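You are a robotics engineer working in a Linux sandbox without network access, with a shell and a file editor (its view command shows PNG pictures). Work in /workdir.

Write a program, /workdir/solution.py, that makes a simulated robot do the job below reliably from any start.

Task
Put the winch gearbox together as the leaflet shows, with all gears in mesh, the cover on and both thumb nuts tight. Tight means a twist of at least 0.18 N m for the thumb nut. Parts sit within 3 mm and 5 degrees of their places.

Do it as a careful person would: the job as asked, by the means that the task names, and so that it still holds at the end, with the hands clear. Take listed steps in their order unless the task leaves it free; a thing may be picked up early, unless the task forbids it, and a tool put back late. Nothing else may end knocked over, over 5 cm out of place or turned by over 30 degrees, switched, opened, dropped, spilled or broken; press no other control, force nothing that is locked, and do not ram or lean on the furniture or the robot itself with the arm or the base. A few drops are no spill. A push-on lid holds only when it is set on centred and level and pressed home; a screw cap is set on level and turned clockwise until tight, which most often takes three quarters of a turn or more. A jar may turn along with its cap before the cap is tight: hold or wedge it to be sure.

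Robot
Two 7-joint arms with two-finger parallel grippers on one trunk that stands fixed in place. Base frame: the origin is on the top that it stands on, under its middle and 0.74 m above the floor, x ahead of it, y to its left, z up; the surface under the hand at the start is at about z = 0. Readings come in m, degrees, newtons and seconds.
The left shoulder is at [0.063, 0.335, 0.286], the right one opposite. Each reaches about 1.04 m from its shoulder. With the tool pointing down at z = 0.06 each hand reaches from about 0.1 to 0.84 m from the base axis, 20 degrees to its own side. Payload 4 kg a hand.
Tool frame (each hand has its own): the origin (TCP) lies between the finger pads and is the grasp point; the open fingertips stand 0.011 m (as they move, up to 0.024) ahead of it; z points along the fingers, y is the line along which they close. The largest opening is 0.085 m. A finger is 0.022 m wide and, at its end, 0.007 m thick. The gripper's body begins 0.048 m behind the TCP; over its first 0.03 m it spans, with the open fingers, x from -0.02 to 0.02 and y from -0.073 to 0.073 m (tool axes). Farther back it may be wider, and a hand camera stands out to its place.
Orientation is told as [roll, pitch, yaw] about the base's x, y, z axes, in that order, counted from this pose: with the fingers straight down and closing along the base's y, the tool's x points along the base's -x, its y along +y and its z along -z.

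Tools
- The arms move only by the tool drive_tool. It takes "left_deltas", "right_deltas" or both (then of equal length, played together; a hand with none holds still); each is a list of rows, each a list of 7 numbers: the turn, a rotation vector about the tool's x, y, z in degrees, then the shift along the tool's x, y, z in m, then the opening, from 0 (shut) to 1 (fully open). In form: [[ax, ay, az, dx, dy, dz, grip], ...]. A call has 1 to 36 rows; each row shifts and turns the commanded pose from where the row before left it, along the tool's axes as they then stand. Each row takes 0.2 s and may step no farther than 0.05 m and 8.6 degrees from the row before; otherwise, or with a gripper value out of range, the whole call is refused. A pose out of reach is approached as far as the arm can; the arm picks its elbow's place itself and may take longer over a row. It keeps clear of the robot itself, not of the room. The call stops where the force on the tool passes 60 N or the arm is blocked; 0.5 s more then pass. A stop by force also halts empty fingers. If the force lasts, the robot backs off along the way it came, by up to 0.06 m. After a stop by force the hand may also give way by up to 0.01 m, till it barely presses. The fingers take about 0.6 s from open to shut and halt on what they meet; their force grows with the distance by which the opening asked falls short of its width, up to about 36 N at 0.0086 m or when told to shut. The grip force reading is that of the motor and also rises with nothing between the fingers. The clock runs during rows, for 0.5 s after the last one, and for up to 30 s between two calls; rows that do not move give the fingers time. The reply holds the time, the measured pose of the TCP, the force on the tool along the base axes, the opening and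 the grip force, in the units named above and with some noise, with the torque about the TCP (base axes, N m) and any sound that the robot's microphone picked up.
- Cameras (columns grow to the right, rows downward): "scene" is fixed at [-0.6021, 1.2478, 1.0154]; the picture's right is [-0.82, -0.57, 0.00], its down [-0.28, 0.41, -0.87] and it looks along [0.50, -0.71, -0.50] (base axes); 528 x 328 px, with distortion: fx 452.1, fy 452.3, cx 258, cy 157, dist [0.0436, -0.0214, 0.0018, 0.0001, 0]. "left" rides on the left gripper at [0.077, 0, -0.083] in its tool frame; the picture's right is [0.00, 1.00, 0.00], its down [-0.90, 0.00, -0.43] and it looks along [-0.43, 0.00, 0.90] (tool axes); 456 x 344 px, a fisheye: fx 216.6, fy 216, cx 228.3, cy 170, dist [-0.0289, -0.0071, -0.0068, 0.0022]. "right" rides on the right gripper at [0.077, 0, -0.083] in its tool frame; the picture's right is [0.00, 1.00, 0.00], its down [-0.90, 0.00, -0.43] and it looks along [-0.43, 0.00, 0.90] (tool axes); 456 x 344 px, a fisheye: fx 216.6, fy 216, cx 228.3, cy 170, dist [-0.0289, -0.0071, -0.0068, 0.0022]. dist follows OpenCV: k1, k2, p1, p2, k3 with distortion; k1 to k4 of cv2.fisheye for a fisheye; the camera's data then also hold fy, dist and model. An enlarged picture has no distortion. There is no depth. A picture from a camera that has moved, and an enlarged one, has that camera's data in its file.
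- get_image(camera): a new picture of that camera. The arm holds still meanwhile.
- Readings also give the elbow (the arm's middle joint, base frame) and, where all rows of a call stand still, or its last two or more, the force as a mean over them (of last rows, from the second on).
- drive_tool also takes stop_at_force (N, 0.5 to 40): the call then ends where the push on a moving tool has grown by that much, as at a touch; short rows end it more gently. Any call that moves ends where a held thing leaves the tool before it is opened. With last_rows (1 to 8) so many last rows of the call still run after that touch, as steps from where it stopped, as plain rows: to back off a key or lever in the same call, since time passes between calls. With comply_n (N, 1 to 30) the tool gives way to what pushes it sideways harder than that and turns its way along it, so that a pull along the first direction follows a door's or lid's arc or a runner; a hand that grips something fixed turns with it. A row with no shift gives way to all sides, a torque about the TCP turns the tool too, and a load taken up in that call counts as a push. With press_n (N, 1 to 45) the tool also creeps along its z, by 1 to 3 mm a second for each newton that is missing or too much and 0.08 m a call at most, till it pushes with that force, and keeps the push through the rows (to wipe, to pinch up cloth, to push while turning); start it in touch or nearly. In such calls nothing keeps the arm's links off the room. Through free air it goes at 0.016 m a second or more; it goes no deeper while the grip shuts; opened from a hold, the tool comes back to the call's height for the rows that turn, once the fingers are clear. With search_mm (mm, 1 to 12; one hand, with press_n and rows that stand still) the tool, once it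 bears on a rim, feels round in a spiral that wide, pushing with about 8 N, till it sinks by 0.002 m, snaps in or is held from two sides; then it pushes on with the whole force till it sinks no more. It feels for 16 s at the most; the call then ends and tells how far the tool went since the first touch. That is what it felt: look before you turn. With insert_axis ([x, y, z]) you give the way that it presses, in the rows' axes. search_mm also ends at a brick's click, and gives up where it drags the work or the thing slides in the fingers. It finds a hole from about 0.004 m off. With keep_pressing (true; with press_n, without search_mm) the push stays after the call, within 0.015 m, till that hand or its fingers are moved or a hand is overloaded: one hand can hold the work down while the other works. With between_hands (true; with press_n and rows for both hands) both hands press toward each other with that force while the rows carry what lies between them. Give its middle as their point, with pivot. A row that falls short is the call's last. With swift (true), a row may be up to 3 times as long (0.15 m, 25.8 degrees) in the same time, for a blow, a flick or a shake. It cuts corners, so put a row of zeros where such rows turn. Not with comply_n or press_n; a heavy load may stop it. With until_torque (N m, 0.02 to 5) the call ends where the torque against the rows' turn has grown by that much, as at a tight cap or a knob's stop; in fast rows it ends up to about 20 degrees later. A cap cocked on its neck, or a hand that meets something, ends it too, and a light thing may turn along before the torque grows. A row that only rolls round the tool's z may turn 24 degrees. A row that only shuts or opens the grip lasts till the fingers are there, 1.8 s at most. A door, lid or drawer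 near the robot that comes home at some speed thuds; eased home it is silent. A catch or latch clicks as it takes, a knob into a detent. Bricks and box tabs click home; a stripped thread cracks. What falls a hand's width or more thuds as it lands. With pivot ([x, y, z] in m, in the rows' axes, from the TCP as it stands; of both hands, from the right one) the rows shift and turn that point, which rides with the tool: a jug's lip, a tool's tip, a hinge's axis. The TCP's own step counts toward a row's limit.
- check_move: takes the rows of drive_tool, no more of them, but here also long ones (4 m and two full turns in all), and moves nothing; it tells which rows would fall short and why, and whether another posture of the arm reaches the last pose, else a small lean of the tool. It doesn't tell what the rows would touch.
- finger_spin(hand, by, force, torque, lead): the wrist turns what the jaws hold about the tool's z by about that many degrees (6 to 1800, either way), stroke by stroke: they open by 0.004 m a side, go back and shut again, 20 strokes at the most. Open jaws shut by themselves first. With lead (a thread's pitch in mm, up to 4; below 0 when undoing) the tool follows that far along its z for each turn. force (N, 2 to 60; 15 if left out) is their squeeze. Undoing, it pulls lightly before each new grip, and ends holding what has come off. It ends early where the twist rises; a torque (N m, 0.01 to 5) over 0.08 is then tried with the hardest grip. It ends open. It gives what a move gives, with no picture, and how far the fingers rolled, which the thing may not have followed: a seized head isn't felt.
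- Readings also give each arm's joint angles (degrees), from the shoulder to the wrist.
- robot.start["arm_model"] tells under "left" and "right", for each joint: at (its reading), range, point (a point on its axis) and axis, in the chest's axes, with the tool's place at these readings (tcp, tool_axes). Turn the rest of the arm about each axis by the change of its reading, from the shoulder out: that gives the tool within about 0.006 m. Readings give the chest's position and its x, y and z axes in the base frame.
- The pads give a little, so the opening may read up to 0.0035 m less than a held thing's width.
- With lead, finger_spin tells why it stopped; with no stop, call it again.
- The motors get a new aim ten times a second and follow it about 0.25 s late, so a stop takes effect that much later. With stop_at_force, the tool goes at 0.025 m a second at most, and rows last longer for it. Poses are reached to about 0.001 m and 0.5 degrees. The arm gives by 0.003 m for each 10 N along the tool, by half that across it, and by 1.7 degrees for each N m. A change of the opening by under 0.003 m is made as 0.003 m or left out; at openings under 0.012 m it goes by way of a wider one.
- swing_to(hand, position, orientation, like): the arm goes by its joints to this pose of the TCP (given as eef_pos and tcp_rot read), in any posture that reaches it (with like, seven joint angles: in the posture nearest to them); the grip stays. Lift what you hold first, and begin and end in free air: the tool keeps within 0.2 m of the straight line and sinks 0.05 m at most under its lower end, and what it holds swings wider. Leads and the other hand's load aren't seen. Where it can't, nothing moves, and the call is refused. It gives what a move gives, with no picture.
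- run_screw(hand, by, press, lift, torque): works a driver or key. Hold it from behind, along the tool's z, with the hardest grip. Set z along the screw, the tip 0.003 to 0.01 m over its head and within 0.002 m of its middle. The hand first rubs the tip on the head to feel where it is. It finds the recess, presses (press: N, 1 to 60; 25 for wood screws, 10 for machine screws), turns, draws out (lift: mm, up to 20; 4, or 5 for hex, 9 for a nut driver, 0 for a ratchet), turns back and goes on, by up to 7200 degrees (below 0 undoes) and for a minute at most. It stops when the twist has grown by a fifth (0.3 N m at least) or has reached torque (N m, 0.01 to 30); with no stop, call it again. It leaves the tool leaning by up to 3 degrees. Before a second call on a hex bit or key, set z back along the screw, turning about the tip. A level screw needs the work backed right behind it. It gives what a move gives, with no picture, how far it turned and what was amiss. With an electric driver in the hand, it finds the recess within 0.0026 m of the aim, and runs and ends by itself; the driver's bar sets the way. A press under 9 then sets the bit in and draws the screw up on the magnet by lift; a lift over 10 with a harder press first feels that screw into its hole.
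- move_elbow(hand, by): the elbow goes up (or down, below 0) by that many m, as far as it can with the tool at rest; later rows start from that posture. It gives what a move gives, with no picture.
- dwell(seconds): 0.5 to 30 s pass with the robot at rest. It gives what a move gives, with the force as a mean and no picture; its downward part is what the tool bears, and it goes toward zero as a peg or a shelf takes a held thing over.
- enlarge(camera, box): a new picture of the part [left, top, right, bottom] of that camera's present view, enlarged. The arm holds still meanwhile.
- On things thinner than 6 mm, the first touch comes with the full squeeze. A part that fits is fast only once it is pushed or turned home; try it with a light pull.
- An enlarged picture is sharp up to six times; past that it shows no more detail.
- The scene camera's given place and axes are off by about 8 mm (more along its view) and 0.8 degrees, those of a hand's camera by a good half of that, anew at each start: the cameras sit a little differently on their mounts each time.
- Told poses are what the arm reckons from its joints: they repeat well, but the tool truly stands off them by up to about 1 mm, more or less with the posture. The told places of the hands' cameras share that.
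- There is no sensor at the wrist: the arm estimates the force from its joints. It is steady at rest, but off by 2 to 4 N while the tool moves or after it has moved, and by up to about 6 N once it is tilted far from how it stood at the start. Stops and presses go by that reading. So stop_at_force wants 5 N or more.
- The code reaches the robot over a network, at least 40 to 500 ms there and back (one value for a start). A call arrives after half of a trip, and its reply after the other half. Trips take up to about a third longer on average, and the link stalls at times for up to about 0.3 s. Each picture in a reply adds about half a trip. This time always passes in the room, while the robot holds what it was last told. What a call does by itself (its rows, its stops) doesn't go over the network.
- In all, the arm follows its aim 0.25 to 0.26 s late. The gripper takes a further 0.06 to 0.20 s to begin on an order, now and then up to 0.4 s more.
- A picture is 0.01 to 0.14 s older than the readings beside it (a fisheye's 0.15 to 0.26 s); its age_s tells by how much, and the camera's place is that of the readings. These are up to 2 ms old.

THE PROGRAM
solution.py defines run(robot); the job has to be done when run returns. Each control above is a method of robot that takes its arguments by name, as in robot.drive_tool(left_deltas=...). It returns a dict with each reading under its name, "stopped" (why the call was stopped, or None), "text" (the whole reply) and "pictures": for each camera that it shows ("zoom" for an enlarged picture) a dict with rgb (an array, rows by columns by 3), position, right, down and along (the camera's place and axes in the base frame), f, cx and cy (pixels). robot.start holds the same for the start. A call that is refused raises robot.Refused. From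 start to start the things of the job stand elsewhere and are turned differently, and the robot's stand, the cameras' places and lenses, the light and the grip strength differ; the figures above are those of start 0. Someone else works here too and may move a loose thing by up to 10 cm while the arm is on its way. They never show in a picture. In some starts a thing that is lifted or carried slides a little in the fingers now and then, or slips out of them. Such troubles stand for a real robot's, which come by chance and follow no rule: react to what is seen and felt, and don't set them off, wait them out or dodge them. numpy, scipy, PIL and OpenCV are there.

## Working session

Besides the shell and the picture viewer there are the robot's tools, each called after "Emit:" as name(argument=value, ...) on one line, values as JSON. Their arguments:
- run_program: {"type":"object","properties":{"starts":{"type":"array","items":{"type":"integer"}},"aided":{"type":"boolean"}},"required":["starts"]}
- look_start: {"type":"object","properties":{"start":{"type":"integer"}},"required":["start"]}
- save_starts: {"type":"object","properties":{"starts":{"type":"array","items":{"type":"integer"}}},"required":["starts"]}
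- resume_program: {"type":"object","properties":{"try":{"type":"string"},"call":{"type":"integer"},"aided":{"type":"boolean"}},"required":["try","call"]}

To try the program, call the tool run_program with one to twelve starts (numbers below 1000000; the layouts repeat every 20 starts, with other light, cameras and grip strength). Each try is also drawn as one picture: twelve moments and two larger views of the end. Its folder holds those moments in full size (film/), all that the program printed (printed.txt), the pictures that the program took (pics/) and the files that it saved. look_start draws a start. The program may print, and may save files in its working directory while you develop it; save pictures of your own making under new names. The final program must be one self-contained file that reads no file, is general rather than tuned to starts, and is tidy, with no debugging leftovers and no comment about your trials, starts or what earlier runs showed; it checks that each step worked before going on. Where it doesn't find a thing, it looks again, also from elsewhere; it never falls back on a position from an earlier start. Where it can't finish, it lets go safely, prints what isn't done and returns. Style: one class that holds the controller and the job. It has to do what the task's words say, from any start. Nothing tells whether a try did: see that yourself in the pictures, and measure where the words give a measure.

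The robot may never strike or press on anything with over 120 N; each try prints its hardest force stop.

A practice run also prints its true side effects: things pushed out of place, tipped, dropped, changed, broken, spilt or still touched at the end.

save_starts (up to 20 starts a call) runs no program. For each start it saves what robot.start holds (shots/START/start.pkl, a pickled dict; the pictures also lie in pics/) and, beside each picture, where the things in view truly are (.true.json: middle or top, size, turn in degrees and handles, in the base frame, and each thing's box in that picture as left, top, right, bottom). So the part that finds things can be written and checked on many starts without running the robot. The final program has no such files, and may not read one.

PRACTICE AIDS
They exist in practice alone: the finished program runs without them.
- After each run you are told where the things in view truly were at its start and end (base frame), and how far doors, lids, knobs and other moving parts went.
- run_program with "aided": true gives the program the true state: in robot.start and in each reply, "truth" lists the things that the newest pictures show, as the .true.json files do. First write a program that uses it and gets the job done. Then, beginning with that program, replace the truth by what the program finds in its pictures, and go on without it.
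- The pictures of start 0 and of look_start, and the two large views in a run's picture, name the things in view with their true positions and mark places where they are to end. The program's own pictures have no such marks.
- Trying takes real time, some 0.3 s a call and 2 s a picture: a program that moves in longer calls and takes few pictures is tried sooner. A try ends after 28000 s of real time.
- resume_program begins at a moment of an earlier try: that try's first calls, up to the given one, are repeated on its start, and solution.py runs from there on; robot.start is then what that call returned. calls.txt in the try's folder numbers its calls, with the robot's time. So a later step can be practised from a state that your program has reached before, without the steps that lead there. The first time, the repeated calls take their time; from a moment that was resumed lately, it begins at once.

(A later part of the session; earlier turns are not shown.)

```bash
cd /workdir; sed -n 450,900p src/main.py
```

```text
    def set_down(self):
        """Stand the held part on a free patch of the board or, if the arm gets to none, right below."""
        hand, gap, taken = self.hold.hand, self.hold.grip[1] + 0.012, []
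        for _ in range(4):
            plan = self.choose(hand, self.standings(gap, taken))
            if not plan:
                break
            arrived = self.travel(hand, pose(0.035 * UP) @ plan.tool)
            if not self.in_hand():
                self.survey()
                return
            if arrived:
                at = self.lower(BOARD + plan.drop)
                if self.lowest(self.hold.kind, at) < BOARD + plan.drop + (5 + 10 * len(taken)) * MM:
                    self.loose.append(loose_part(self.hold.kind, at, 1.0, sure=True))
                    self.let_go(hand, gap)
                    return
                taken.append(at[:3, 3])
                self.rise(hand)
        self.lower(0)
        self.let_go(hand, gap)
        self.survey()

    def lower(self, z):
        """Bring the held part's underside down to that height, or until it touches; its pose then."""
        hand = self.hold.hand
        way = z - self.lowest(self.hold.kind, self.tool(hand) @ self.hold.at)
        self.move(hand, pose(way * UP) @ self.tool(hand), stride=2 * MM, stop_at_force=8)
        return self.tool(hand) @ self.hold.at

    def tighten(self, seat):
        """Spin a thumb nut down its stud, until it is tight on the cover."""
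        place = carry(self.case, seat.place)
        hand = min(SIDE, key=lambda hand: abs(np.linalg.norm(place[:2] - self.shoulder[hand][:2]) - 0.43))
        _, width, low, _ = self.shapes['nut'].grips[0]
        gap, tight = width + 9 * MM, False
        self.use(hand)
        for _ in range(6):
            at = self.inspect(hand, seat)
            if at is None:
                self.survey()
                continue
            play = np.clip(at[2, 3] - seat.place[2] + 6 * MM, 0, 6 * MM)
            if tight and play < 4 * MM:
                return
            place = carry(self.case, at[:3, 3]) + (low + 2.5 * MM + TIP) * UP
            start = pointing_down(place, self.bearing(hand, pose(place)) + 120 * DEG)
            self.grip[hand] = gap / OPENING
            self.travel(hand, pose(0.02 * UP) @ start)
            self.move(hand, start, stride=2.5 * MM, stop_at_force=8)
            if self.tool(hand)[2, 3] - place[2] < 3 * MM:
                for _ in range(round(1.5 * play / LEAD)):
                    start = self.stroke(hand, start, gap, width - 3 * MM)
                tight = self.twist_home(hand) and self.press_round(hand, start)
            self.let_go(hand, gap)
        raise RuntimeError(f'the {seat.name} did not come tight')

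    def stroke(self, hand, start, wide, shut):
        """Give the nut two thirds of a turn in a light grip, and turn back; where the next stroke starts."""
        self.fingers(hand, shut)
        self.drive(hand, [[0, 0, 24, 0, 0, LEAD / 15]] * 10, until_torque=0.5)
        turned = (heading(start @ FLIP) - heading(self.tool(hand) @ FLIP) + 0.5) % (2 * np.pi) - 0.5
        self.grip[hand] = wide / OPENING
        self.drive(hand, [[0] * 6] + [[0, 0, -turned / DEG / 11, 0, 0, 0]] * 11)
        start = pose(-LEAD * turned / (2 * np.pi) * UP) @ start
        if np.linalg.norm((self.tool(hand) - start)[:3, 3]) > 0.7 * MM:
            self.move(hand, start)
        return start

    def twist_home(self, hand):
        """Turn the nut on in the hardest grip; whether it has twice withstood the twist that is asked."""
        withstood = 0
        for _ in range(9):
            self.now = self.robot.finger_spin(hand=hand, by=90, force=60, lead=LEAD / MM, torque=0.2)
            withstood += 'rose to the torque' in (self.now['stopped'] or '')
            if withstood == 2:
                return True
        return False

    def press_round(self, hand, start):
        """Turn the nut with the shut fingertips pressed on its top, which bites better than a weak grip."""
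        self.move(hand, pose(0.013 * UP) @ start)
        self.fingers(hand, 0)
        turned = self.drive(hand, [[0] * 6] * 8 + [[0, 0, 6, 0, 0, 0]] * 12, press_n=40)
        pressed = self.now[hand + '_wrist_force'][2] > 30
        self.drive(hand, [[0, 0, 0, 0, 0, -5 * MM]] * 5)
        return turned and pressed

    def clear_hands(self):
        if self.hold:
            self.set_down()
        for hand in SIDE:
            self.park(hand)

    # ---------------------------------------------------------------- finding things

    def overviews(self):
        """Both halves of the bench from above, each time from a slightly different place."""
        spread = 0.26 + 0.05 * np.sin(2.0 * self.surveys)
        self.surveys += 1
        for hand in SIDE:
            self.park(hand)
        return [self.overview(hand, SIDE[hand] * spread) for hand in SIDE]

    def overview(self, hand, y):
        self.travel(hand, pointing_down((0.31, y, 0.45), 0))
        tiles = [self.picture(hand, (x, y + aside, 0), 0.145)
                 for aside in (-0.1, 0.1, -0.3, 0.3) for x in (0.17, 0.42)]
        self.park(hand)
        return self.mosaic(hand, tiles, y)

    def survey(self, sought=None):
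        views = self.overviews()
        self.find_case(views)
        self.take_stock(views, sought)

    def find_case(self, views):
        if self.case is None:
            guesses = self.turned('case', np.eye(4))
        else:
            guesses = [spin(heading(self.case) + angle * DEG) for angle in range(-60, 61, 4)]
        found = [self.best('case', [pose((*spot[:2], BOARD)) @ guess for guess in guesses], [view], 0.02, LEVEL)
                 for view in views for spot in self.circles(view, 0.068, 0.045)]
        at, score = max(found, key=lambda one: one[1])
        if score > 0.35:
            self.case = at
        return score > 0.35

    def check_case(self, hand, seat, span):
        """Measure the case past the part that is on its way to a seat; whether it is still about there."""
        views = [self.look(hand, carry(self.case, 0.03 * UP), 0.12)]
        if self.hold and seat.kind == 'nut':
            views.append(self.look(hand, carry(self.case, seat.place), 0.022))
        part = self.tool(hand) @ self.hold.at if self.hold else self.case @ pose(seat.place, np.pi / 2 * UP)
        for view in views:
            view.blockers.append((part, self.shapes[seat.kind].solids))
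        at, score = self.best('case', [self.case @ spin(a * DEG) for a in (-3, 0, 3)], views, span, LEVEL)
        if score > 0.42:
            self.case = at
        return score > 0.42

    def calibrate(self, hand):
        """Fit the camera's seat on its mount to views of the case from several sides."""
        self.use(hand)
        middle, views = carry(self.case, 0.03 * UP), []
        for swing, z, out in ((-70, 0.22, 0), (0, 0.17, -0.03), (70, 0.22, 0), (60, 0.28, 0.11)):
            self.look_over(hand, middle, SIDE[hand] * swing * DEG, z, out)
            views.append(self.look(hand, middle, 0.125))
        guesses = [self.case @ spin(angle * DEG) for angle in (-3, 0, 3, 177, 180, 183)]
        slack = [5 * MM] * 3 + [DEG, DEG, 3 * DEG]
        alone = [self.best('case', guesses, [view], (0.025, 0.015), slack)[0] for view in views]
        at = pose((*alone[1][:2, 3], BOARD), heading(alone[1]) * UP)
        alone = [one @ spin(np.pi * (one[:3, 0] @ at[:3, 0] < 0)) for one in alone]
        matches = [self.match('case', one, view, MM) for one, view in zip(alone, views)]
        slack = [0.02, 0.02, 0, 0, 0, 2 * DEG, 5 * MM, 5 * MM, 8 * MM] + [0.6 * DEG] * 3
        for reach in (0.02, 0.005, 0.002):
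            at = self.adjust(at, views, matches, reach, slack, np.zeros(12))
        at = self.fit('case', at, views, slack)
        if min(self.score('case', at, [view]) for view in views) < 0.5:
            self.mount[hand] = np.eye(4)
            return False
        self.case = at
        return True

    def find_board(self, views):
        guesses = [pose(-BOARD * UP) @ self.case @ spin(angle * DEG) for angle in range(-8, 9)]
        self.board, score = self.best('board', guesses, views, 0.15, LEVEL)
        return score > 0.3

    def take_stock(self, views, sought=None):
        """Map the bench and list the loose parts; what is short or sought may have fallen over, or on the work."""
        wanted = [seat.kind for seat in self.seats if seat.at is None]
        self.loose = []
        for seat in self.seats:
            if seat.at is None and seat.kind not in SMALL:
                self.list_large(seat, views)
        large = [('case', self.case)] + [(part.kind, part.at) for part in self.loose]
        self.bare = np.any([self.bare_floor(view) for view in views], 0)
        for kind, at in large:
            self.claim(kind, at)
        apart, on_top, found = [], [], []
        for view in views:
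            for spot in self.tangles(view) + self.circles(view, 0.0137, 0.025) + self.blots(view):
                floor = self.floor(view, spot, large + [('board', self.board)])
                alone = sample(np.float32(self.bare), self.cells(spot + polar(0.033, around(24)))[None]).mean()
                if min(self.distance(kind, local(at, [spot]))[0] for kind, at in large) < 0.012:
                    on_top.append((view, spot, floor, 0.5))
                elif alone > (0.35 if sought else 0.55):
                    apart.append((view, spot, floor, alone))
        for spots, tilts in ((apart, (0, 28)), (apart, (72, 116, 180)), (on_top, (0, 28, 72, 116, 180))):
            clear = [part.kind for part in self.distinct(found) if part.score > 0.33]
            kinds = [kind for kind in SMALL if kind == sought or clear.count(kind) < wanted.count(kind)]
            found += self.small_parts(spots, kinds, tilts)
        self.loose += self.distinct(found)

    def floor(self, view, spot, things):
        """The height at which the line of sight through a spot meets one of some things, or else the bench."""
        heights = np.arange(0.1, 0, -MM)
        sight = self.on_plane(view, self.project(view, spot)[0], heights[:, None])
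        hit = np.any([self.distance(kind, local(at, sight)) < MM / 2 for kind, at in things], 0)
        return heights[hit].max(initial=0)

    def list_large(self, seat, views):
        """Add the ring gear or the cover to the loose parts, from the bench or else from on the case."""
        found = [self.recognise(seat.kind, [view], spot, (0,), (0.012, 0.012))
                 for view in views for spot in self.circles(view, 0.0617, 0.025)]
        if max(score for _, score in found) < 0.65:
            middle = carry(self.case, seat.place + self.shapes[seat.kind].middle)
            found += [self.recognise(seat.kind, views, middle + rise * UP, (0, 12, 24), 0.05)
                      for rise in np.arange(4) * 0.012]
        at, score = max(found, key=lambda one: one[1])
        if score > 0.3:
            self.loose.append(loose_part(seat.kind, at, score))

    def small_parts(self, spots, kinds, tilts):
        """The parts that the spots may be."""
        found = []
        for (view, spot, floor, trust), kind in product(spots, kinds):
            middle = self.shapes[kind].middle
            if self.coloured_like(kind, view, spot):
                point = self.on_plane(view, self.project(view, spot)[0], floor + middle[2])
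                at, score = self.recognise(kind, [view], point, tilts, 0.012, MM)
                if self.coloured_like(kind, view, carry(at, middle)):
                    found.append(loose_part(kind, at, score * (0.8 if kind == 'planet' else trust), atop=floor > 0.03))
        return found

    def coloured_like(self, kind, view, spot):
        """Whether a spot has some dark in it, and brass just if a planet is meant."""
        rings = spot + polar(np.arange(1, 31, 2)[:, None] * MM, around(36))
        colours = sample(view.image, self.project(view, rings)[0])
        dark = colours[:8].mean(2).min() < np.median(colours[-2:]) - 0.6
        brass = np.percentile(colours[:7, :, 1] - colours[:7, :, 2], 85) > 0.37
        return dark and brass == (kind == 'planet')

    def distinct(self, found):
        """The likeliest of the parts that were found at each place, without those in their seats."""
        parts = []
        for part in sorted(found, key=lambda part: -part.score):
            known = [self.case @ seat.at for seat in self.seats if seat.at is not None and seat.kind in SMALL]
            known += [other.at for other in parts]
            if part.score > 0.15 and all(np.linalg.norm((part.at - at)[:2, 3]) > 0.02 for at in known):
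                parts.append(part)
        return parts

    def bare_floor(self, view):
        """Which cells of the bench show the colour of the mat or, on the board, that of the board."""
        pixels, _ = self.project(view, self.grid)
        colour = cv2.blur(sample(view.image, pixels), (2, 2))
        seen = colour.min(2) > 2.9
        shade = colour.mean(2)
        tint = colour - shade[..., None]
        out = self.distance('board', local(self.board, self.grid.reshape(-1, 3) - UP)).reshape(seen.shape)
        bare = np.zeros_like(seen)
        for swatch, where in (((out > 0.02) & (out < 0.1), out > -0.012), (out < -0.01, out < 0.015)):
            if (swatch & seen).any():
                off = np.linalg.norm(tint - np.median(tint[swatch & seen], 0), axis=2)
                bare |= where & seen & (off < 0.1) & (np.abs(shade - np.median(shade[swatch & seen])) < 0.8)
        return bare

    def claim(self, kind, at):
        """Strike a known thing from the map, and work out how far each cell lies from the rest."""
        points = local(at, (self.grid + (at[2, 3] + 0.01) * UP).reshape(-1, 3))
        self.bare |= self.distance(kind, points).reshape(self.bare.shape) < (0.02 if kind == 'case' else 0.011)
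        clutter = cv2.morphologyEx(np.uint8(~self.bare), cv2.MORPH_OPEN, disc(2))
        outside, inside = (cv2.distanceTransform(mask, cv2.DIST_L2, 3) for mask in (1 - clutter, clutter))
        self.room = (outside - inside) * 3 * MM

    def circles(self, view, radius, z):
        """Where a view from above shows circles of about that radius."""
        field = cv2.GaussianBlur(cv2.pyrDown(view.field), (0, 0), 1.2)
        size = radius * view.f / (self.camera(view)[2, 3] - z) / 2
        kernel = np.zeros((2 * round(size) + 3,) * 2 + (2,), np.float32)
        rim = polar(1, around(200))[:, :2]
        kernel[tuple(np.round(size * rim[:, ::-1] + len(kernel) // 2).astype(int).T)] = doubled(rim)
        strength = sum(cv2.filter2D(field[..., k], -1, kernel[..., k], borderType=cv2.BORDER_CONSTANT) for k in (0, 1))
        return self.peaks(view, strength, 3, 25, 0.4 * strength.max(), z)

    def tangles(self, view):
        """Where a view from above shows a small knot of edges in all directions."""
        field = cv2.pyrDown(view.field)
        spread = cv2.GaussianBlur(np.linalg.norm(field, axis=2), (0, 0), 6.5)
        strength = spread - np.linalg.norm(cv2.GaussianBlur(field, (0, 0), 6.5), axis=2)
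        strength[strength < cv2.dilate(strength, disc(6))] = 0
        return self.peaks(view, strength, 60, 15, np.median(spread) + 0.15, 0.02)

    def blots(self, view):
        """Where a view from above shows a small dark patch."""
        shade = cv2.pyrDown(view.image).mean(2).clip(3)
        strength = cv2.GaussianBlur(shade, (0, 0), 18) - cv2.GaussianBlur(shade, (0, 0), 6)
        strength[strength < cv2.dilate(strength, disc(6))] = 0
        return self.peaks(view, strength, 20, 15, 0.35, 0.02)

    def peaks(self, view, strength, count, spacing, least, z):
        spots = []
        for _ in range(count):
            _, value, _, pixel = cv2.minMaxLoc(strength)
            if value > least:
                cv2.circle(strength, pixel, spacing, -1, -1)
                spots.append(self.on_plane(view, 2 * np.array(pixel), z))
        return spots

    def examine(self, hand, part):
        """Look at a loose part from two sides, to learn what it is and how it lies."""
        middle, views = carry(part.at, self.shapes[part.kind].middle), []
        for side in (-1, 1):
            self.look_over(hand, middle, side * 50 * DEG, 0.23, 0.02)
            views.append(self.look(hand, middle, self.shapes[part.kind].radius + 0.03))
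        kind, at, score = part.kind, part.at, 0.0
        trials = [(kind, (0, 7, 14, 21)), (kind, TILTS[2:4])]
        if kind in SMALL:
            trials = [(kind, TILTS[:3]), *product(SMALL, (TILTS[:7], TILTS[7:]))]
        for k, (other, tilts) in enumerate(trials):
            if k == 1 and score > 0.72:
                break
            fits = [self.recognise(other, views, middle, tilts, (0.018, 0.018))]
            if other in SMALL and fits[0][1] > 0.25:
                fits += self.both_faces(other, fits[0][0], views)
            for found, better in fits:
                if better > score and self.plausible(other, found):
                    kind, at, score = other, found, better
        if score < (0.55 if kind == 'nut' else 0.45):
            self.forget(part)
            return False
        if tilt(at) < 5 * DEG:
            z = min((0, BOARD), key=lambda z: abs(z - at[2, 3]))
            if abs(z - at[2, 3]) < 3 * MM:
                at = self.fit(kind, pose((*at[:2, 3], z), heading(at) * UP), views, LEVEL)
        part.kind, part.at, part.score, part.sure = kind, at, score, True
        self.claim(kind, at)
        return True

    def plausible(self, kind, at):
        """Whether a loose part can lie like that: on the bench or on the work, and not in a taken seat."""
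        inside = -self.distance('board', local(self.board, [at[:3, 3] - UP]))[0]
        floor = BOARD * (inside > self.shapes[kind].radius)
        middle = self.shapes[kind].middle
        taken = any(np.linalg.norm(carry(self.case, seat.place + middle) - carry(at, middle)) < 0.015
                    for seat in self.seats if seat.at is not None and seat.kind in SMALL)
        return floor - 3.5 * MM < self.lowest(kind, at) < (0.11 if inside > 0 else BOARD + 5 * MM) and not taken

    def forget(self, part):
        self.loose = [other for other in self.loose if other is not part]

    def holding(self):
        """Whether the fingers are still kept apart by the part."""
        if self.hold and not -5 * MM < self.now[self.hold.hand + '_finger_gap'] - self.hold.grip[1] < 3 * MM:
            self.hold = None
        return bool(self.hold)

    def in_hand(self):
        """Measure how the part sits in the fingers; whether it is still there."""
        if not self.holding():
            return False
        hold, shape = self.hold, self.shapes[self.hold.kind]
        tool = self.tool(hold.hand)
        at = tool @ hold.at
        views = [self.look(hold.hand, carry(at, shape.middle), shape.radius + 0.01)]
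        views += [self.look(hold.hand, carry(at, (x, y, top)), 0.022) for x, y, *_, top in shape.solids if x]
        pads = tool @ pose((TIP - 5 * MM) * UP)
        slack = [4 * MM, MM, 2 * MM, 2 * DEG, 5 * DEG, 5 * DEG]

        def swung(about, angles):
            return [pads @ pose(turn=np.multiply(about, angle * DEG)) @ np.linalg.inv(pads) @ at for angle in angles]

        sags = swung((1, 0, 0), (-8, -4, 0, 4, 8) if hold.kind == 'ring' else [0])
        found, score = self.best(hold.kind, sags, views, 3 * MM, slack, pads)
        if score < 0.45:
            guesses = [guess for one in swung((0, 1, 0), range(-40, 41, 10)) for guess in self.turned(hold.kind, one)]
            other, better = self.best(hold.kind, guesses, views, (0.01, 0.008), slack, pads)
            found, score = (other, better) if better > score + 0.1 else (found, score)
        if not self.holding():
            return False
        if score > 0.35:
            hold.at = np.linalg.inv(tool) @ found
        return True

    def held_square(self):
        """Whether the part is held by its proper grip, along the fingers."""
        proper = self.hold.grip[1] == self.shapes[self.hold.kind].grips[0][1]
        return proper and tilt(FLIP @ self.hold.at) < 15 * DEG

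    # ---------------------------------------------------------------- pictures

    @staticmethod
    def told(picture):
        u, _, vt = np.linalg.svd(np.stack([picture['right'], picture['down'], picture['along']], 1))
        return pose(picture['position'], u @ vt)

    def picture(self, hand, middle, radius):
        """An enlarged picture of a round patch."""
        lens, camera = self.lens[hand], self.tool(hand) @ self.fixing[hand] @ self.mount[hand]
        rays = unit(local(camera, middle + polar(radius, around(16))))
        angle = np.arccos(rays[:, 2:])
        bent = angle * np.polyval([*lens['dist'][::-1], 1], np.minimum(angle, 1.3) ** 2)
        pixels = unit(rays[:, :2]) * bent * [lens['f'], lens['fy']] + [lens['cx'], lens['cy']]
        size = np.array(lens['rgb'].shape[1::-1])
        low = np.clip(pixels.min(0), 0, size - 24)
        high = np.clip(pixels.max(0), low + 24, size)
        self.now = {**self.now, **self.robot.enlarge(camera=hand, box=[int(edge) for edge in (*low, *high)])}
        return self.now['pictures']['zoom']

    def look(self, hand, middle, radius):
        picture = self.picture(hand, middle, radius)
        view = self.view(hand, self.told(picture), np.log(picture['rgb'].astype(np.float32) + 20),
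                         picture['f'], (picture['cx'], picture['cy']))
        half = self.now[hand + '_finger_gap'] / 2
        fingers = [(x, side * (half + out), 0, radius, -0.08, z) for side in (-1, 1) for x in (-0.007, 0, 0.007)
                   for out, radius, z in ((0.004, 0.0055, TIP), (0.012, 0.009, -0.005), (0.022, 0.013, -0.025))]
        view.blockers.append((self.tool(hand), np.array(fingers)))
        return view

    def look_over(self, hand, point, swing, z, out=0.0):
        """Bring the camera over a point, on the side that lies so far round from straight out."""
        azimuth = self.bearing(hand, pose(point)) + swing
        place = np.array([*point[:2], z]) + polar(out, azimuth)
        place[0] = max(place[0], 0.2)
        tools = [pointing_down(place + rise * UP, azimuth) for rise in np.arange(0, 0.2, 0.02)]
        clear = [tool for tool in tools if self.clear_aloft(hand, tool)]
        self.travel(hand, (clear or tools[-1:])[0])

    def mosaic(self, hand, tiles, y, size=0.7 * MM):
        """Join enlarged pictures taken from one place into a view straight down."""
        told = self.told(tiles[0])
        down = pointing_down(told[:3, 3], -np.pi / 2)
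        f, centre = told[2, 3] / size, np.array([y + 0.43 - told[1, 3], 0.58 - told[0, 3]]) / size
        extent = (round(0.86 / size), round(0.55 / size))
        total = np.zeros((*extent[::-1], 4), np.float32)
        for tile in tiles:
            lens = np.array([[tile['f'], 0, tile['cx']], [0, tile['f'], tile['cy']], [0, 0, 1]])
            warp = (np.array([[f, 0, centre[0]], [0, f, centre[1]], [0, 0, 1]])
                    @ down[:3, :3].T @ self.told(tile)[:3, :3] @ np.linalg.inv(lens))
            fades = [np.minimum(np.arange(n), np.arange(n)[::-1]).clip(0, 40) / 40 for n in tile['rgb'].shape[:2]]
            weight = np.outer(*fades)[..., None].astype(np.float32) ** 2
            image = np.log(tile['rgb'].astype(np.float32) + 20)
            patch = cv2.warpPerspective(np.dstack([image * weight, weight]), warp, extent)
            shared = (patch[::4, ::4, 3] > 0.1) & (total[::4, ::4, 3] > 0.1)
            if shared.any():
                old, new = total[::4, ::4][shared], patch[::4, ::4][shared]
                patch[..., :3] += np.median(old[:, :3] / old[:, 3:] - new[:, :3] / new[:, 3:], 0) * patch[..., 3:]
            total += patch
        view = self.view(hand, told, total[..., :3] / (total[..., 3:] + 1e-9), f, centre)
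        view.swivel = np.linalg.inv(told) @ down
        rim = cv2.dilate(np.uint8(total[..., 3] < 1e-4), disc(5)) > 0
        view.field[rim] = view.tensor[rim] = 0
        return view

    @staticmethod
    def view(hand, told, image, f, centre):
        """A picture, in logarithms of its colours, with the strength and direction of its edges."""
        xx = yy = xy = 0
```

```bash
cd /workdir; sed -n 900,1345p src/main.py
```

```text
        xx = yy = xy = 0
        for channel in cv2.split(image):
            soft = cv2.GaussianBlur(channel, (0, 0), 0.8)
            gx, gy = cv2.Sobel(soft, cv2.CV_32F, 1, 0), cv2.Sobel(soft, cv2.CV_32F, 0, 1)
            xx, yy, xy = xx + gx * gx, yy + gy * gy, xy + gx * gy
        grain = max(8 * float(np.median((xx + yy)[::3, ::3])), 0.02)
        return Record(hand=hand, told=told, swivel=np.eye(4), f=f, centre=np.array(centre, float), image=image,
                      grain=grain, tensor=cv2.merge([xx, 2 * xy, yy]), blockers=[], coarse={},
                      field=cv2.merge([xx - yy, 2 * xy]) / (xx + yy + grain)[..., None])

    def camera(self, view):
        return view.told @ self.mount[view.hand] @ view.swivel

    def project(self, view, points):
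        seen = local(self.camera(view), points)
        return view.centre + view.f * seen[..., :2] / seen[..., 2:], seen[..., 2]

    @staticmethod
    def rays(view, pixels):
        """The lines of sight of pixels, in the axes of the camera on its mount."""
        flat = (pixels - view.centre) / view.f
        return np.concatenate([flat, np.ones_like(flat[..., :1])], -1) @ view.swivel[:3, :3].T

    def on_plane(self, view, pixel, z):
        camera = view.told @ self.mount[view.hand]
        ray = camera[:3, :3] @ self.rays(view, pixel)
        return camera[:3, 3] + ray * (z - camera[2, 3]) / ray[2]

    # ---------------------------------------------------------------- fitting shapes to pictures

    @staticmethod
    def hidden(points, eye, solids, inset=0.4 * MM):
        """Which points have one of the tubes between them and the eye."""
        x, y, inner, outer, bottom, top = solids.T[:, :, None]
        dx, dy, dz = (eye - points).T
        a, b = ((z - points[:, 2]) / (dz + 1e-9) for z in (bottom + inset, top - inset))
        first, last = np.maximum(np.minimum(a, b), 0), np.minimum(np.maximum(a, b), 1)
        ox, oy = points[:, 0] - x, points[:, 1] - y
        nearest = np.clip(-(ox * dx + oy * dy) / (dx * dx + dy * dy + 1e-12), first, last)
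        least, one, two = ((ox + t * dx) ** 2 + (oy + t * dy) ** 2 for t in (nearest, first, last))
        through = (np.maximum(one, two) < (inner + inset) ** 2) & (inner > 0)
        return ((first < last) & (least < (outer - inset) ** 2) & ~through).any(0)

    def edges(self, kind, at, view, blocked=True):
        """A shape's edges as a view would show them: points, pixels, normals and depths."""
        shape, eye = self.shapes[kind], self.camera(view)[:3, 3]
        seen_from = local(at, eye)
        points, tangents = [shape.points], [shape.tangents]
        for x, y, _, radius, bottom, top in shape.walls:
            dx, dy = seen_from[0] - x, seen_from[1] - y
            if np.hypot(dx, dy) > radius + 0.15 * abs(seen_from[2]):
                angles = np.arctan2(dy, dx) + np.array([[-1], [1]]) * np.arccos(radius / np.hypot(dx, dy))
                outline = polar(radius, angles, np.arange(bottom + shape.step / 2, top, shape.step)).reshape(-1, 3)
                points.append(outline + [x, y, 0])
                tangents.append(np.broadcast_to(UP, outline.shape))
        points, tangents = np.vstack(points), np.vstack(tangents)
        keep = ~self.hidden(points, seen_from, shape.solids)
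        points, placed = points[keep], carry(at, points[keep])
        pixels, depth = self.project(view, placed)
        along = self.project(view, carry(at, points + tangents[keep] * MM))[0] - pixels
        keep = ((depth > 0.02) & (pixels > 3).all(1) & (pixels < np.array(view.field.shape[1::-1]) - 4).all(1)
                & (np.linalg.norm(along, axis=1) * depth / view.f > 0.3 * MM))
        for frame, solids in view.blockers if blocked else ():
            keep &= ~self.hidden(local(frame, placed), local(frame, eye), solids)
        return points[keep], pixels[keep], unit(along[keep])[:, ::-1] * [1, -1], depth[keep]

    def score(self, kind, at, views):
        """How well the pictures' edges run along those of a shape, from 0 to 1."""
        total, count = 0.0, 0.1 * len(self.shapes[kind].points) * len(views)
        seen = 0
        for view in views:
            _, pixels, normals, _ = self.edges(kind, at, view)
            if len(pixels):
                total += (sample(view.field, pixels[None])[0] * doubled(normals)).sum()
                seen += len(pixels)
        return float(total / max(seen, count))

    def match(self, kind, at, view, reach):
        """For points on a shape's edges, the planes of sight through the nearest edges in a view."""
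        points, pixels, normals, depth = self.edges(kind, at, view)
        if len(points) == 0:
            return points, points, depth, depth
        size = np.median(depth) / view.f
        span = max(reach / size, 1.5)
        steps = np.arange(-int(span) - 2, int(span) + 3)
        xx, xy, yy = sample(view.tensor, pixels[:, None] + normals[:, None] * steps[:, None]).transpose(2, 0, 1)
        nx, ny = normals.T[:, :, None]
        across = np.maximum(xx * nx * nx + xy * nx * ny + yy * ny * ny, 0)
        slope = np.sqrt(across)
        clean = np.maximum(2 * across - xx - yy, 0) / (xx + yy + view.grain)
        before, here, after = slope[:, :-2], slope[:, 1:-1], slope[:, 2:]
        weight = clean[:, 1:-1] * (here >= before) * (here > after)
        pick = np.arange(len(points)), (weight * np.sqrt(here) * np.exp(-(steps[1:-1] / span) ** 2)).argmax(1)
        between = 0.5 * (before - after)[pick] / ((before - 2 * here + after)[pick] - 1e-9)
        found = pixels + normals * (steps[1:-1][pick[1]] + between.clip(-0.5, 0.5))[:, None]
        planes = unit(np.cross(self.rays(view, found), self.rays(view, found + normals[:, ::-1] * [1, -1])))
        return points, planes, weight[pick], np.full(len(points), max(size, 0.2 * MM))

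    def adjust(self, at, views, matches, reach, slack, moved, pivot=None):
        """One robust step of a pose toward its matches; a slack of twelve moves the mount too."""
        slack = np.pad(slack, (0, 12 - len(slack)))
        pivot = pose(at[:3, 3]) if pivot is None else pivot
        rows, errors = [], []
        for view, (points, planes, _, _) in zip(views, matches):
            camera = view.told @ self.mount[view.hand]
            seen, about = local(camera, carry(at, points)), local(pivot, carry(at, points))
            normals = planes @ camera[:3, :3].T @ pivot[:3, :3]
            rows.append(np.hstack([normals, np.cross(about, normals), -planes, np.cross(planes, seen)]))
            errors.append((planes * seen).sum(1))
        rows, errors = np.vstack(rows) * slack, np.concatenate(errors)
        weights, sizes = (np.concatenate([match[k] for match in matches]) for k in (2, 3))
        step = np.zeros(12)
        for _ in range(4):
            misfit = (errors + rows @ step) / np.maximum(0.4 * reach, 0.6 * sizes)
            weighted = rows.T * (0.3 * weights / (1 + misfit ** 2) / sizes ** 2)
            step = -np.linalg.solve(weighted @ rows + np.eye(12), weighted @ errors + moved)
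        moved += step
        step *= slack
        self.mount[views[0].hand] = self.mount[views[0].hand] @ pose(step[6:9], step[9:])
        return pivot @ pose(step[:3], step[3:6]) @ np.linalg.inv(pivot) @ at

    def fit(self, kind, at, views, slack, pivot=None):
        moved = np.zeros(12)
        for reach in np.geomspace(1.6 * self.shapes[kind].step, 0.5 * MM, 6):
            matches = [self.match(kind, at, view, reach) for view in views]
            at = self.adjust(at, views, matches, reach, slack, moved, pivot)
        return at

    def search(self, kind, guesses, views, span, keep):
        """The best of some guesses near one place, each slid about by a span (level, upright)."""
        step, middle = self.shapes[kind].step, carry(guesses[0], self.shapes[kind].middle)
        wide, high = (np.arange(-count, count + 1) * step for count in np.round(np.append(span, 0)[:2] / step / [1, 2]))
        shifts = np.stack(np.meshgrid(wide, wide, 2 * high, indexing='ij'), -1).reshape(len(wide), -1, 3)
        totals, counts = np.zeros((len(guesses), *shifts.shape[:2])), np.ones(len(guesses))
        for view in views:
            centre, depth = self.project(view, middle)
            zoom = min(round(max(depth, 0.05) / view.f / step, 2), 1.0)
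            if zoom not in view.coarse:
                small = cv2.resize(view.field, None, fx=zoom, fy=zoom, interpolation=cv2.INTER_AREA)
                view.coarse[zoom] = cv2.GaussianBlur(small, (0, 0), 0.6)
            slides = (self.project(view, middle + shifts)[0] - centre) * zoom
            half = min(int(np.abs(slides).max()) + 1, 50)
            padded = np.pad(view.coarse[zoom], ((half, half + 1), (half, half + 1), (0, 0)))
            windows = np.lib.stride_tricks.sliding_window_view(padded, (2 * half + 1, 2 * half + 1, 2))[:, :, 0]
            for k, at in enumerate(guesses):
                _, pixels, normals, _ = self.edges(kind, at, view, blocked=len(guesses) < 10)
                x, y = ((pixels + 0.5) * zoom).astype(int).T
                agreement = (windows[y, x].reshape(len(x), (2 * half + 1) ** 2, 2) @ doubled(normals)[:, :, None]).sum(0)
                totals[k] += sample(agreement.reshape(2 * half + 1, -1), slides + half)
                counts[k] += len(x)
        totals = totals.reshape(len(guesses), -1)
        order = np.argsort(-totals.max(1) / np.sqrt(counts))[:keep]
        return [pose(shifts.reshape(-1, 3)[totals[k].argmax()]) @ guesses[k] for k in order]

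    def best(self, kind, guesses, views, span, slack, pivot=None):
        """The pose that fits best, starting from some guesses, with its score."""
        fits = [self.fit(kind, at, views, slack, pivot) for at in self.search(kind, guesses, views, span, 4)]
        return max(((at, self.score(kind, at, views)) for at in fits), key=lambda one: one[1])

    def turned(self, kind, at):
        """A pose in all turns about its axis that look different."""
        shape = self.shapes[kind]
        return [at @ spin(angle / max(shape.teeth, 1)) for angle in around(shape.phases)]

    def recognise(self, kind, views, point, tilts, span, depth=4 * MM):
        """The best pose of a part whose middle is near a point, with its score."""
        shape = self.shapes[kind]
        guesses = [pose(point, polar(angle * DEG, toward)) @ pose(-shape.middle) for angle in tilts
                   for toward in around(max(1, round(24 * np.sin(angle * DEG))))]
        if shape.teeth:
            guesses = self.search(kind, guesses, views, span, 8 if kind in SMALL else 4)
            guesses, span = [guess for at in guesses for guess in self.turned(kind, at)], 2 * shape.step
        return self.best(kind, guesses, views, span, [4 * MM, 4 * MM, depth] + [10 * DEG] * 3)

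    def both_faces(self, kind, at, views):
        """The best poses near a rough one, with either face of the part's rim up."""
        *_, low, high = self.shapes[kind].grips[-1]
        rim = pose((low + high) / 2 * UP)
        leans = [np.eye(4)] + [pose(turn=turn) for turn in polar(9 * DEG, around(6))]
        faces = ([guess for one in leans for guess in self.turned(kind, at @ rim @ one @ face @ np.linalg.inv(rim))]
                 for face in (np.eye(4), FLIP))
        return [self.best(kind, guesses, views, 2.5 * MM, [4 * MM] * 3 + [10 * DEG] * 3) for guesses in faces]

    # ---------------------------------------------------------------- planning

    def distance(self, kind, points):
        """About how far points, in a shape's own frame, lie outside it."""
        shape = self.shapes[kind]
        gaps = (np.abs(points * [1, 1, 0]) + points * UP - shape.slab).max(1) if shape.slab is not None else np.inf
        for x, y, inner, outer, bottom, top in shape.solids:
            radius = np.hypot(points[:, 0] - x, points[:, 1] - y)
            bore = inner - radius if inner > 0.01 else -1
            gaps = np.minimum(gaps, np.maximum(np.maximum(radius - outer, bore),
                                               np.maximum(points[:, 2] - top, bottom - points[:, 2])))
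        return gaps

    def lowest(self, kind, at):
        return carry(at, self.shapes[kind].points)[:, 2].min()

    def cells(self, points):
        return (points[:, 1::-1] - self.grid[0, 0, 1::-1]) / (3 * MM)

    def clutter_gap(self, points):
        """How far points keep from the other things on the bench, taken as the taller the broader."""
        room = sample(self.room, self.cells(points).clip(0, np.array(self.room.shape[::-1]) - 1)[None])[0]
        height = np.clip(0.065 + 3 * (-room - 0.03), 0.065, 0.28)
        return np.maximum(room, points[:, 2] - height).min()

    @staticmethod
    def hull(gap):
        """Points on the outside of the gripper and its camera, in the tool's frame."""
        pads = [(x, side * (gap / 2 + out), z) for x in np.linspace(-0.011, 0.011, 5) for side in (-1, 1)
                for z, thick in ((TIP, 0.007), (0.016, 0.0075), (0.008, 0.0085), (-0.004, 0.013), (-0.015, 0.02))
                for out in (-0.005, 0, thick)]
        links = product((-0.014, 0, 0.014), (-gap / 2 - 0.03, gap / 2 + 0.03), [-0.03])
        body = product((-0.02, 0.02), np.linspace(-0.073, 0.073, 11), (-0.048, -0.078))
        camera = product(np.linspace(0.045, 0.105, 6), np.linspace(-0.025, 0.025, 5), (-0.068, -0.11))
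        wrist = product((-0.085, 0.085), (-0.045, 0.045), (-0.15, -0.2))
        return np.array([*pads, *links, *body, *camera, *wrist])

    def arm(self, hand, tools):
        """The way from the shoulder to the wrist."""
        return tools[..., :3, 3] - WRIST * tools[..., :3, 2] - self.shoulder[hand]

    def bearing(self, hand, tools):
        x, y, _ = self.arm(hand, tools).T
        return np.arctan2(y, x)

    def wind(self, hand, tools):
        """How far the wrist is turned from having its camera point away from the shoulder."""
        return wrap(heading(tools @ FLIP) - self.bearing(hand, tools))

    def strain(self, hand, tools):
        """How awkward poses are for an arm; infinite where they are plainly out of reach."""
        arm, wind, leaning = self.arm(hand, tools), np.abs(self.wind(hand, tools)), tilt(tools @ FLIP)
        reach, mast, other = (np.linalg.norm(way, axis=-1) for way in (
            arm, (arm + self.shoulder[hand])[..., :2], self.arm(OTHER[hand], tools)[..., :2]))
        squeeze = np.minimum(mast - 0.15, other - 0.2)
        cost = ((wind / (110 * DEG)) ** 2 + (leaning / (35 * DEG)) ** 2 + np.maximum(0.28 - reach, 0) / 0.03
                + np.maximum(reach - 0.5, 0) / 0.2 + np.maximum(0.04 - squeeze, 0) / 0.04)
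        within = (reach > 0.255) & (reach < 0.71) & (squeeze > 0) & (wind < 165 * DEG) & (leaning < 59 * DEG)
        return np.where(within, cost, np.inf)

    def costs(self, hand, options):
        """What options cost an arm; those that are much like a grasp that has failed cost more."""
        tools = np.reshape([option.tool for option in options], (-1, 4, 4))
        alike = sum(np.abs((tools - tool) * [1, 1, 1, 15]).max((1, 2)) < 0.35 for tool in self.failed)
        return self.strain(hand, tools) + 5 * alike + [option.cost for option in options]

    def crowding(self, tool, gap, part):
        """A cost for how near the gripper comes to things; the part to be taken may be close."""
        points = carry(tool, self.hull(gap))
        things = [('case', self.case), ('board', self.board)]
        things += [(other.kind, other.at) for other in self.loose
                   if other is not part and other.score > 0.33 and np.linalg.norm((other.at - tool)[:3, 3]) < 0.25]
        gaps = np.array([self.distance(kind, local(at, points)).min() for kind, at in things])
        own = self.distance(part.kind, local(part.at, points)).min() if part else 1
        firm = np.append(gaps, [points[:, 2].min(), own])
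        loose = np.append(gaps, max(self.clutter_gap(points), -0.01))
        return 20 * np.maximum(1.5 - firm / MM, 0).sum() + 3 * (np.maximum(1 - loose / 0.008, 0) ** 2).sum()

    def choose(self, hand, options, part=None):
        """The cheapest option that keeps clear of things and that the arm can reach."""
        queue = [(cost, k, False) for k, cost in enumerate(self.costs(hand, options))]
        heapq.heapify(queue)
        refused = []
        while queue and queue[0][0] < 60 and len(refused) < 20:
            cost, k, weighed = heapq.heappop(queue)
            tool = options[k].tool
            if not weighed:
                heapq.heappush(queue, (cost + self.crowding(tool, options[k].gap, part), k, True))
            elif not any(np.abs(tool - other).max() < 0.1 for other in refused):
                if self.reachable(hand, tool):
                    return options[k]
                refused.append(tool)
        return None

    def grasps(self, part):
        """Ways to take a part; one that is not along its axis costs setting it down again."""
        shape, options, azimuths = self.shapes[part.kind], [], around(36)
        turns = part.at @ np.array([spin(azimuth) for azimuth in azimuths])
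        ears = 3 * np.cos(azimuths) ** 2 * (part.kind == 'cover')
        for grip, angle in product(shape.grips, np.arange(-17, 19) * 10 * DEG):
            offset, width, low, high = grip
            turn = pose((0, offset, (low + high) / 2), (0, angle, 0)) @ FLIP
            possible = tilt(turns @ turn @ FLIP) < 51 * DEG
            square = width == shape.grips[0][1] and abs(angle) < 11 * DEG
            cost = abs(angle) / (10 * DEG) if square else 4 + 2 * (angle / (60 * DEG)) ** 2 + (angle > 35 * DEG)
            contact = np.outer(np.linspace(-0.5, 0.5, 9) * (high - low), turn[2, :3])
            shifts = product(np.array([0] if square else [0, -4, 4, -8, 8]) * MM,
                             (high - low) / 2 - np.array([2.5, 4, 0.5]) * MM)
            for k, (aside, depth) in enumerate(shifts if possible.any() else ()):
                x, _, z = (contact - [aside, 0, depth]).T
                slight = max(0.65 - ((np.abs(x) < 9.5 * MM) & (z < -0.5 * MM)).mean(), 0)
                tools = turns[possible] @ turn @ pose((aside, 0, depth - TIP))
                options += [Record(cost=cost + 0.1 * k + 4 * slight + extra, grip=grip, gap=width + 0.015, tool=tool)
                            for tool, extra in zip(tools, ears[possible])]
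        return options

    def effort(self, hand, part, seat):
        """Roughly how hard it is for this arm to take a part and bring it to its seat."""
        over = pointing_down(carry(self.case, seat.place) + 0.04 * UP, 0)
        take = self.costs(hand, self.grasps(part)).min(initial=20)
        return take + min(self.strain(hand, over), 3) - 2 * SIDE[hand] * part.at[1, 3]

    def standings(self, gap, taken):
        """Ways to set the held part down clear of things: so that it drops upright, or else flat on its side."""
        hand, kind = self.hold.hand, self.hold.kind
        spots = carry(self.board, [(x, y, BOARD + 0.01) for x in np.arange(-0.12, 0.121, 0.02)
                                   for y in np.arange(-0.36, 0.361, 0.02)])
        radius = self.shapes[kind].radius
        free = np.minimum(-self.distance('board', local(self.board, spots - UP)) + 0.01,
                          sample(self.room, self.cells(spots)[None])[0])
        for thing, at in [('case', self.case)] + [(part.kind, part.at) for part in self.loose]:
            free = np.minimum(free, self.distance(thing, local(at, spots)))
        for spot in taken:
            free = np.minimum(free, np.linalg.norm(spots - spot, axis=1) - 0.05)
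        reach = np.linalg.norm(spots[:, :2] - self.shoulder[hand][:2], axis=1)
        costs = (np.maximum(radius + 0.04 - free, 0) / 0.01 + np.maximum(np.abs(reach - 0.42) - 0.12, 0) / 0.02
                 + np.linalg.norm(spots[:, :2] - self.tool(hand)[:2, 3], axis=1) / 0.2)
        options, hull = [], self.hull(gap)
        for k, azimuth, limit in product([k for k in np.argsort(costs)[:16] if free[k] > radius + 0.005],
                                         around(12), np.array([58, 51, 44, 37, 33, 29]) * DEG):
            tool = spin(azimuth) @ np.linalg.inv(self.hold.at)
            rest = max(tilt(tool @ FLIP) - limit, 0)
            rest = max(rest, 90 * DEG) if rest > 60 * DEG else rest
            tool = pose(turn=-unit(lean(tool @ FLIP)) * rest) @ tool
            at = tool @ self.hold.at
            bottom = self.lowest(kind, at)
            drop = max(bottom + 2 * MM - carry(tool, hull)[:, 2].min(), 0)
            middle = carry(at, self.shapes[kind].middle)
            place = [*(spots[k] - middle)[:2], BOARD + drop - bottom]
            cost = costs[k] + rest / (8 * DEG) + max(rest - 90 * DEG, 0) / (3 * DEG) + drop / (2 * MM)
            options.append(Record(cost=cost, gap=gap, drop=drop, tool=pose(place) @ tool))
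        return options

    # ---------------------------------------------------------------- moving

    def tool(self, hand):
        roll, pitch, yaw = np.radians(self.now[hand + '_tcp_rot'])
        return (pose(self.now[hand + '_eef_pos'], yaw * UP) @ pose(turn=(0, pitch, 0))
                @ pose(turn=(roll, 0, 0)) @ spin(np.pi) @ FLIP)

    def drive(self, hand, rows, **guard):
        """Play rows with the present opening; whether they ran to their end."""
        for first in range(0, len(rows), 36):
            deltas = [[*map(float, row), float(self.grip[hand])] for row in rows[first:first + 36]]
            self.now = self.robot.drive_tool(**{hand + '_deltas': deltas}, **guard)
            if self.now['stopped']:
                return False
        return True

    def between(self, hand, start, goal, stride, turn):
        """Poses on a straight way, with the wrist turning the way that does not wind it up."""
        swing = (self.wind(hand, goal) - self.wind(hand, start)
                 + wrap(self.bearing(hand, goal) - self.bearing(hand, start)))
        shift, leaning = goal[:3, 3] - start[:3, 3], lean(goal @ FLIP) - lean(start @ FLIP)
        count = int(max(np.linalg.norm(shift) / stride, (abs(swing) + np.linalg.norm(leaning)) / turn)) + 1
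        return [pointing_down(start[:3, 3] + t * shift, heading(start @ FLIP) + t * swing, lean(start @ FLIP) + t * leaning)
                for t in np.arange(1, count + 1) / count]

    def rows(self, hand, stations, stride, turn=8 * DEG, rest=1):
        rows, last = [], self.tool(hand)
        for station in stations:
            for tool in self.between(hand, last, station, stride, turn):
                step, last = np.linalg.inv(last) @ tool, tool
                rows.append([*cv2.Rodrigues(step[:3, :3])[0].ravel() / DEG, *step[:3, 3]])
            rows += [[0] * 6] * rest
        return rows

    def move(self, hand, *stations, stride=0.035, **guard):
        return self.drive(hand, self.rows(hand, stations, stride) + [[0] * 6], **guard)

    def clear_aloft(self, hand, tool):
        return (np.linalg.norm(self.arm(hand, tool)) > 0.255
                and self.clutter_gap(carry(tool, self.hull(self.grip[hand] * OPENING))) > 0.02)

    def route(self, hand, goal):
        """Stations up, across and down to a goal, no higher than the things and the arm call for."""
        for height in np.arange(CARRY, 0.36, 0.04):
            up, over = (pose(max(height - tool[2, 3], 0) * UP) @ tool for tool in (self.tool(hand), goal))
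            if all(self.clear_aloft(hand, tool) for tool in self.between(hand, up, over, 0.04, 25 * DEG)[:-1]):
                break
        return [station for station, end in ((up, self.tool(hand)), (over, goal)) if station[2, 3] > end[2, 3]] + [goal]

    def reachable(self, hand, goal):
        """Whether the arm can get to a pose, and straight up from there."""
        lifted = pose(max(CARRY - goal[2, 3], 0) * UP) @ goal
        rows = self.rows(hand, self.route(hand, goal @ pose(-0.045 * UP)) + [goal, lifted], 0.08, 30 * DEG, 0)
        reply = self.robot.check_move(**{hand + '_deltas': [[*map(float, row), 1.0] for row in rows[:36]]})
        return not any('fall short' in key for key in reply)

    def travel(self, hand, goal):
        """Go to a pose in free air; whether the tool got there."""
        for _ in range(2):
            if not self.move(hand, *self.route(hand, goal)) and self.hold:
                return False
            if np.abs(self.tool(hand) - goal)[:3].max(0) @ [0.05, 0.05, 0.05, 1] < 0.006:
                return True
        return False

    def rise(self, hand, back=0.0):
        """Go up to the carrying height, first drawing the fingers back by so much."""
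        clear = self.tool(hand) @ pose(-back * UP)
        self.move(hand, clear, pose(max(CARRY - clear[2, 3], 0) * UP) @ clear, stride=0.012)

    def fingers(self, hand, gap):
        self.grip[hand] = min(gap / OPENING, 1.0)
        self.drive(hand, [[0] * 6])

    def let_go(self, hand, gap):
        self.fingers(hand, gap)
        self.hold = None
        self.rise(hand, 0.022)

    def unwind(self, hand):
        """Lift the tool a little and turn the wrist's last joint to the middle of its range."""
        model = self.robot.start['arm_model'][hand]
        turn = -self.now[hand + '_joint angles'][6] * np.sign(np.dot(model['axis'][6], model['tool_axes'][2]))
        self.drive(hand, [[0, 0, 0, 0, 0, -0.025]] * 2 + [[0, 0, turn / 10, 0, 0, 0]] * 10 + [[0] * 6])

    def park(self, hand):
        """Bring an arm to its side of the bench, and there into its plain posture."""
        rest = pointing_down((0.33, SIDE[hand] * 0.53, 0.33), 0)
        if np.linalg.norm(self.tool(hand)[:3, 3] - rest[:3, 3]) > 0.02:
            self.travel(hand, rest)
        if np.abs(np.subtract(self.now[hand + '_joint angles'], POSTURE)).max() > 35:
            with suppress(self.robot.Refused):
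                self.now = self.robot.swing_to(hand=hand, position=rest[:3, 3].tolist(),
                                               orientation=[0, 0, 180], like=POSTURE)

    def use(self, hand):
        """Clear the bench for one arm, and untwist that arm if it has wound itself up."""
        self.park(OTHER[hand])
        if not self.hold and abs(self.now[hand + '_joint angles'][2]) > 80:
            self.park(hand)


def run(robot):
    GearboxFitter(robot).work()
```

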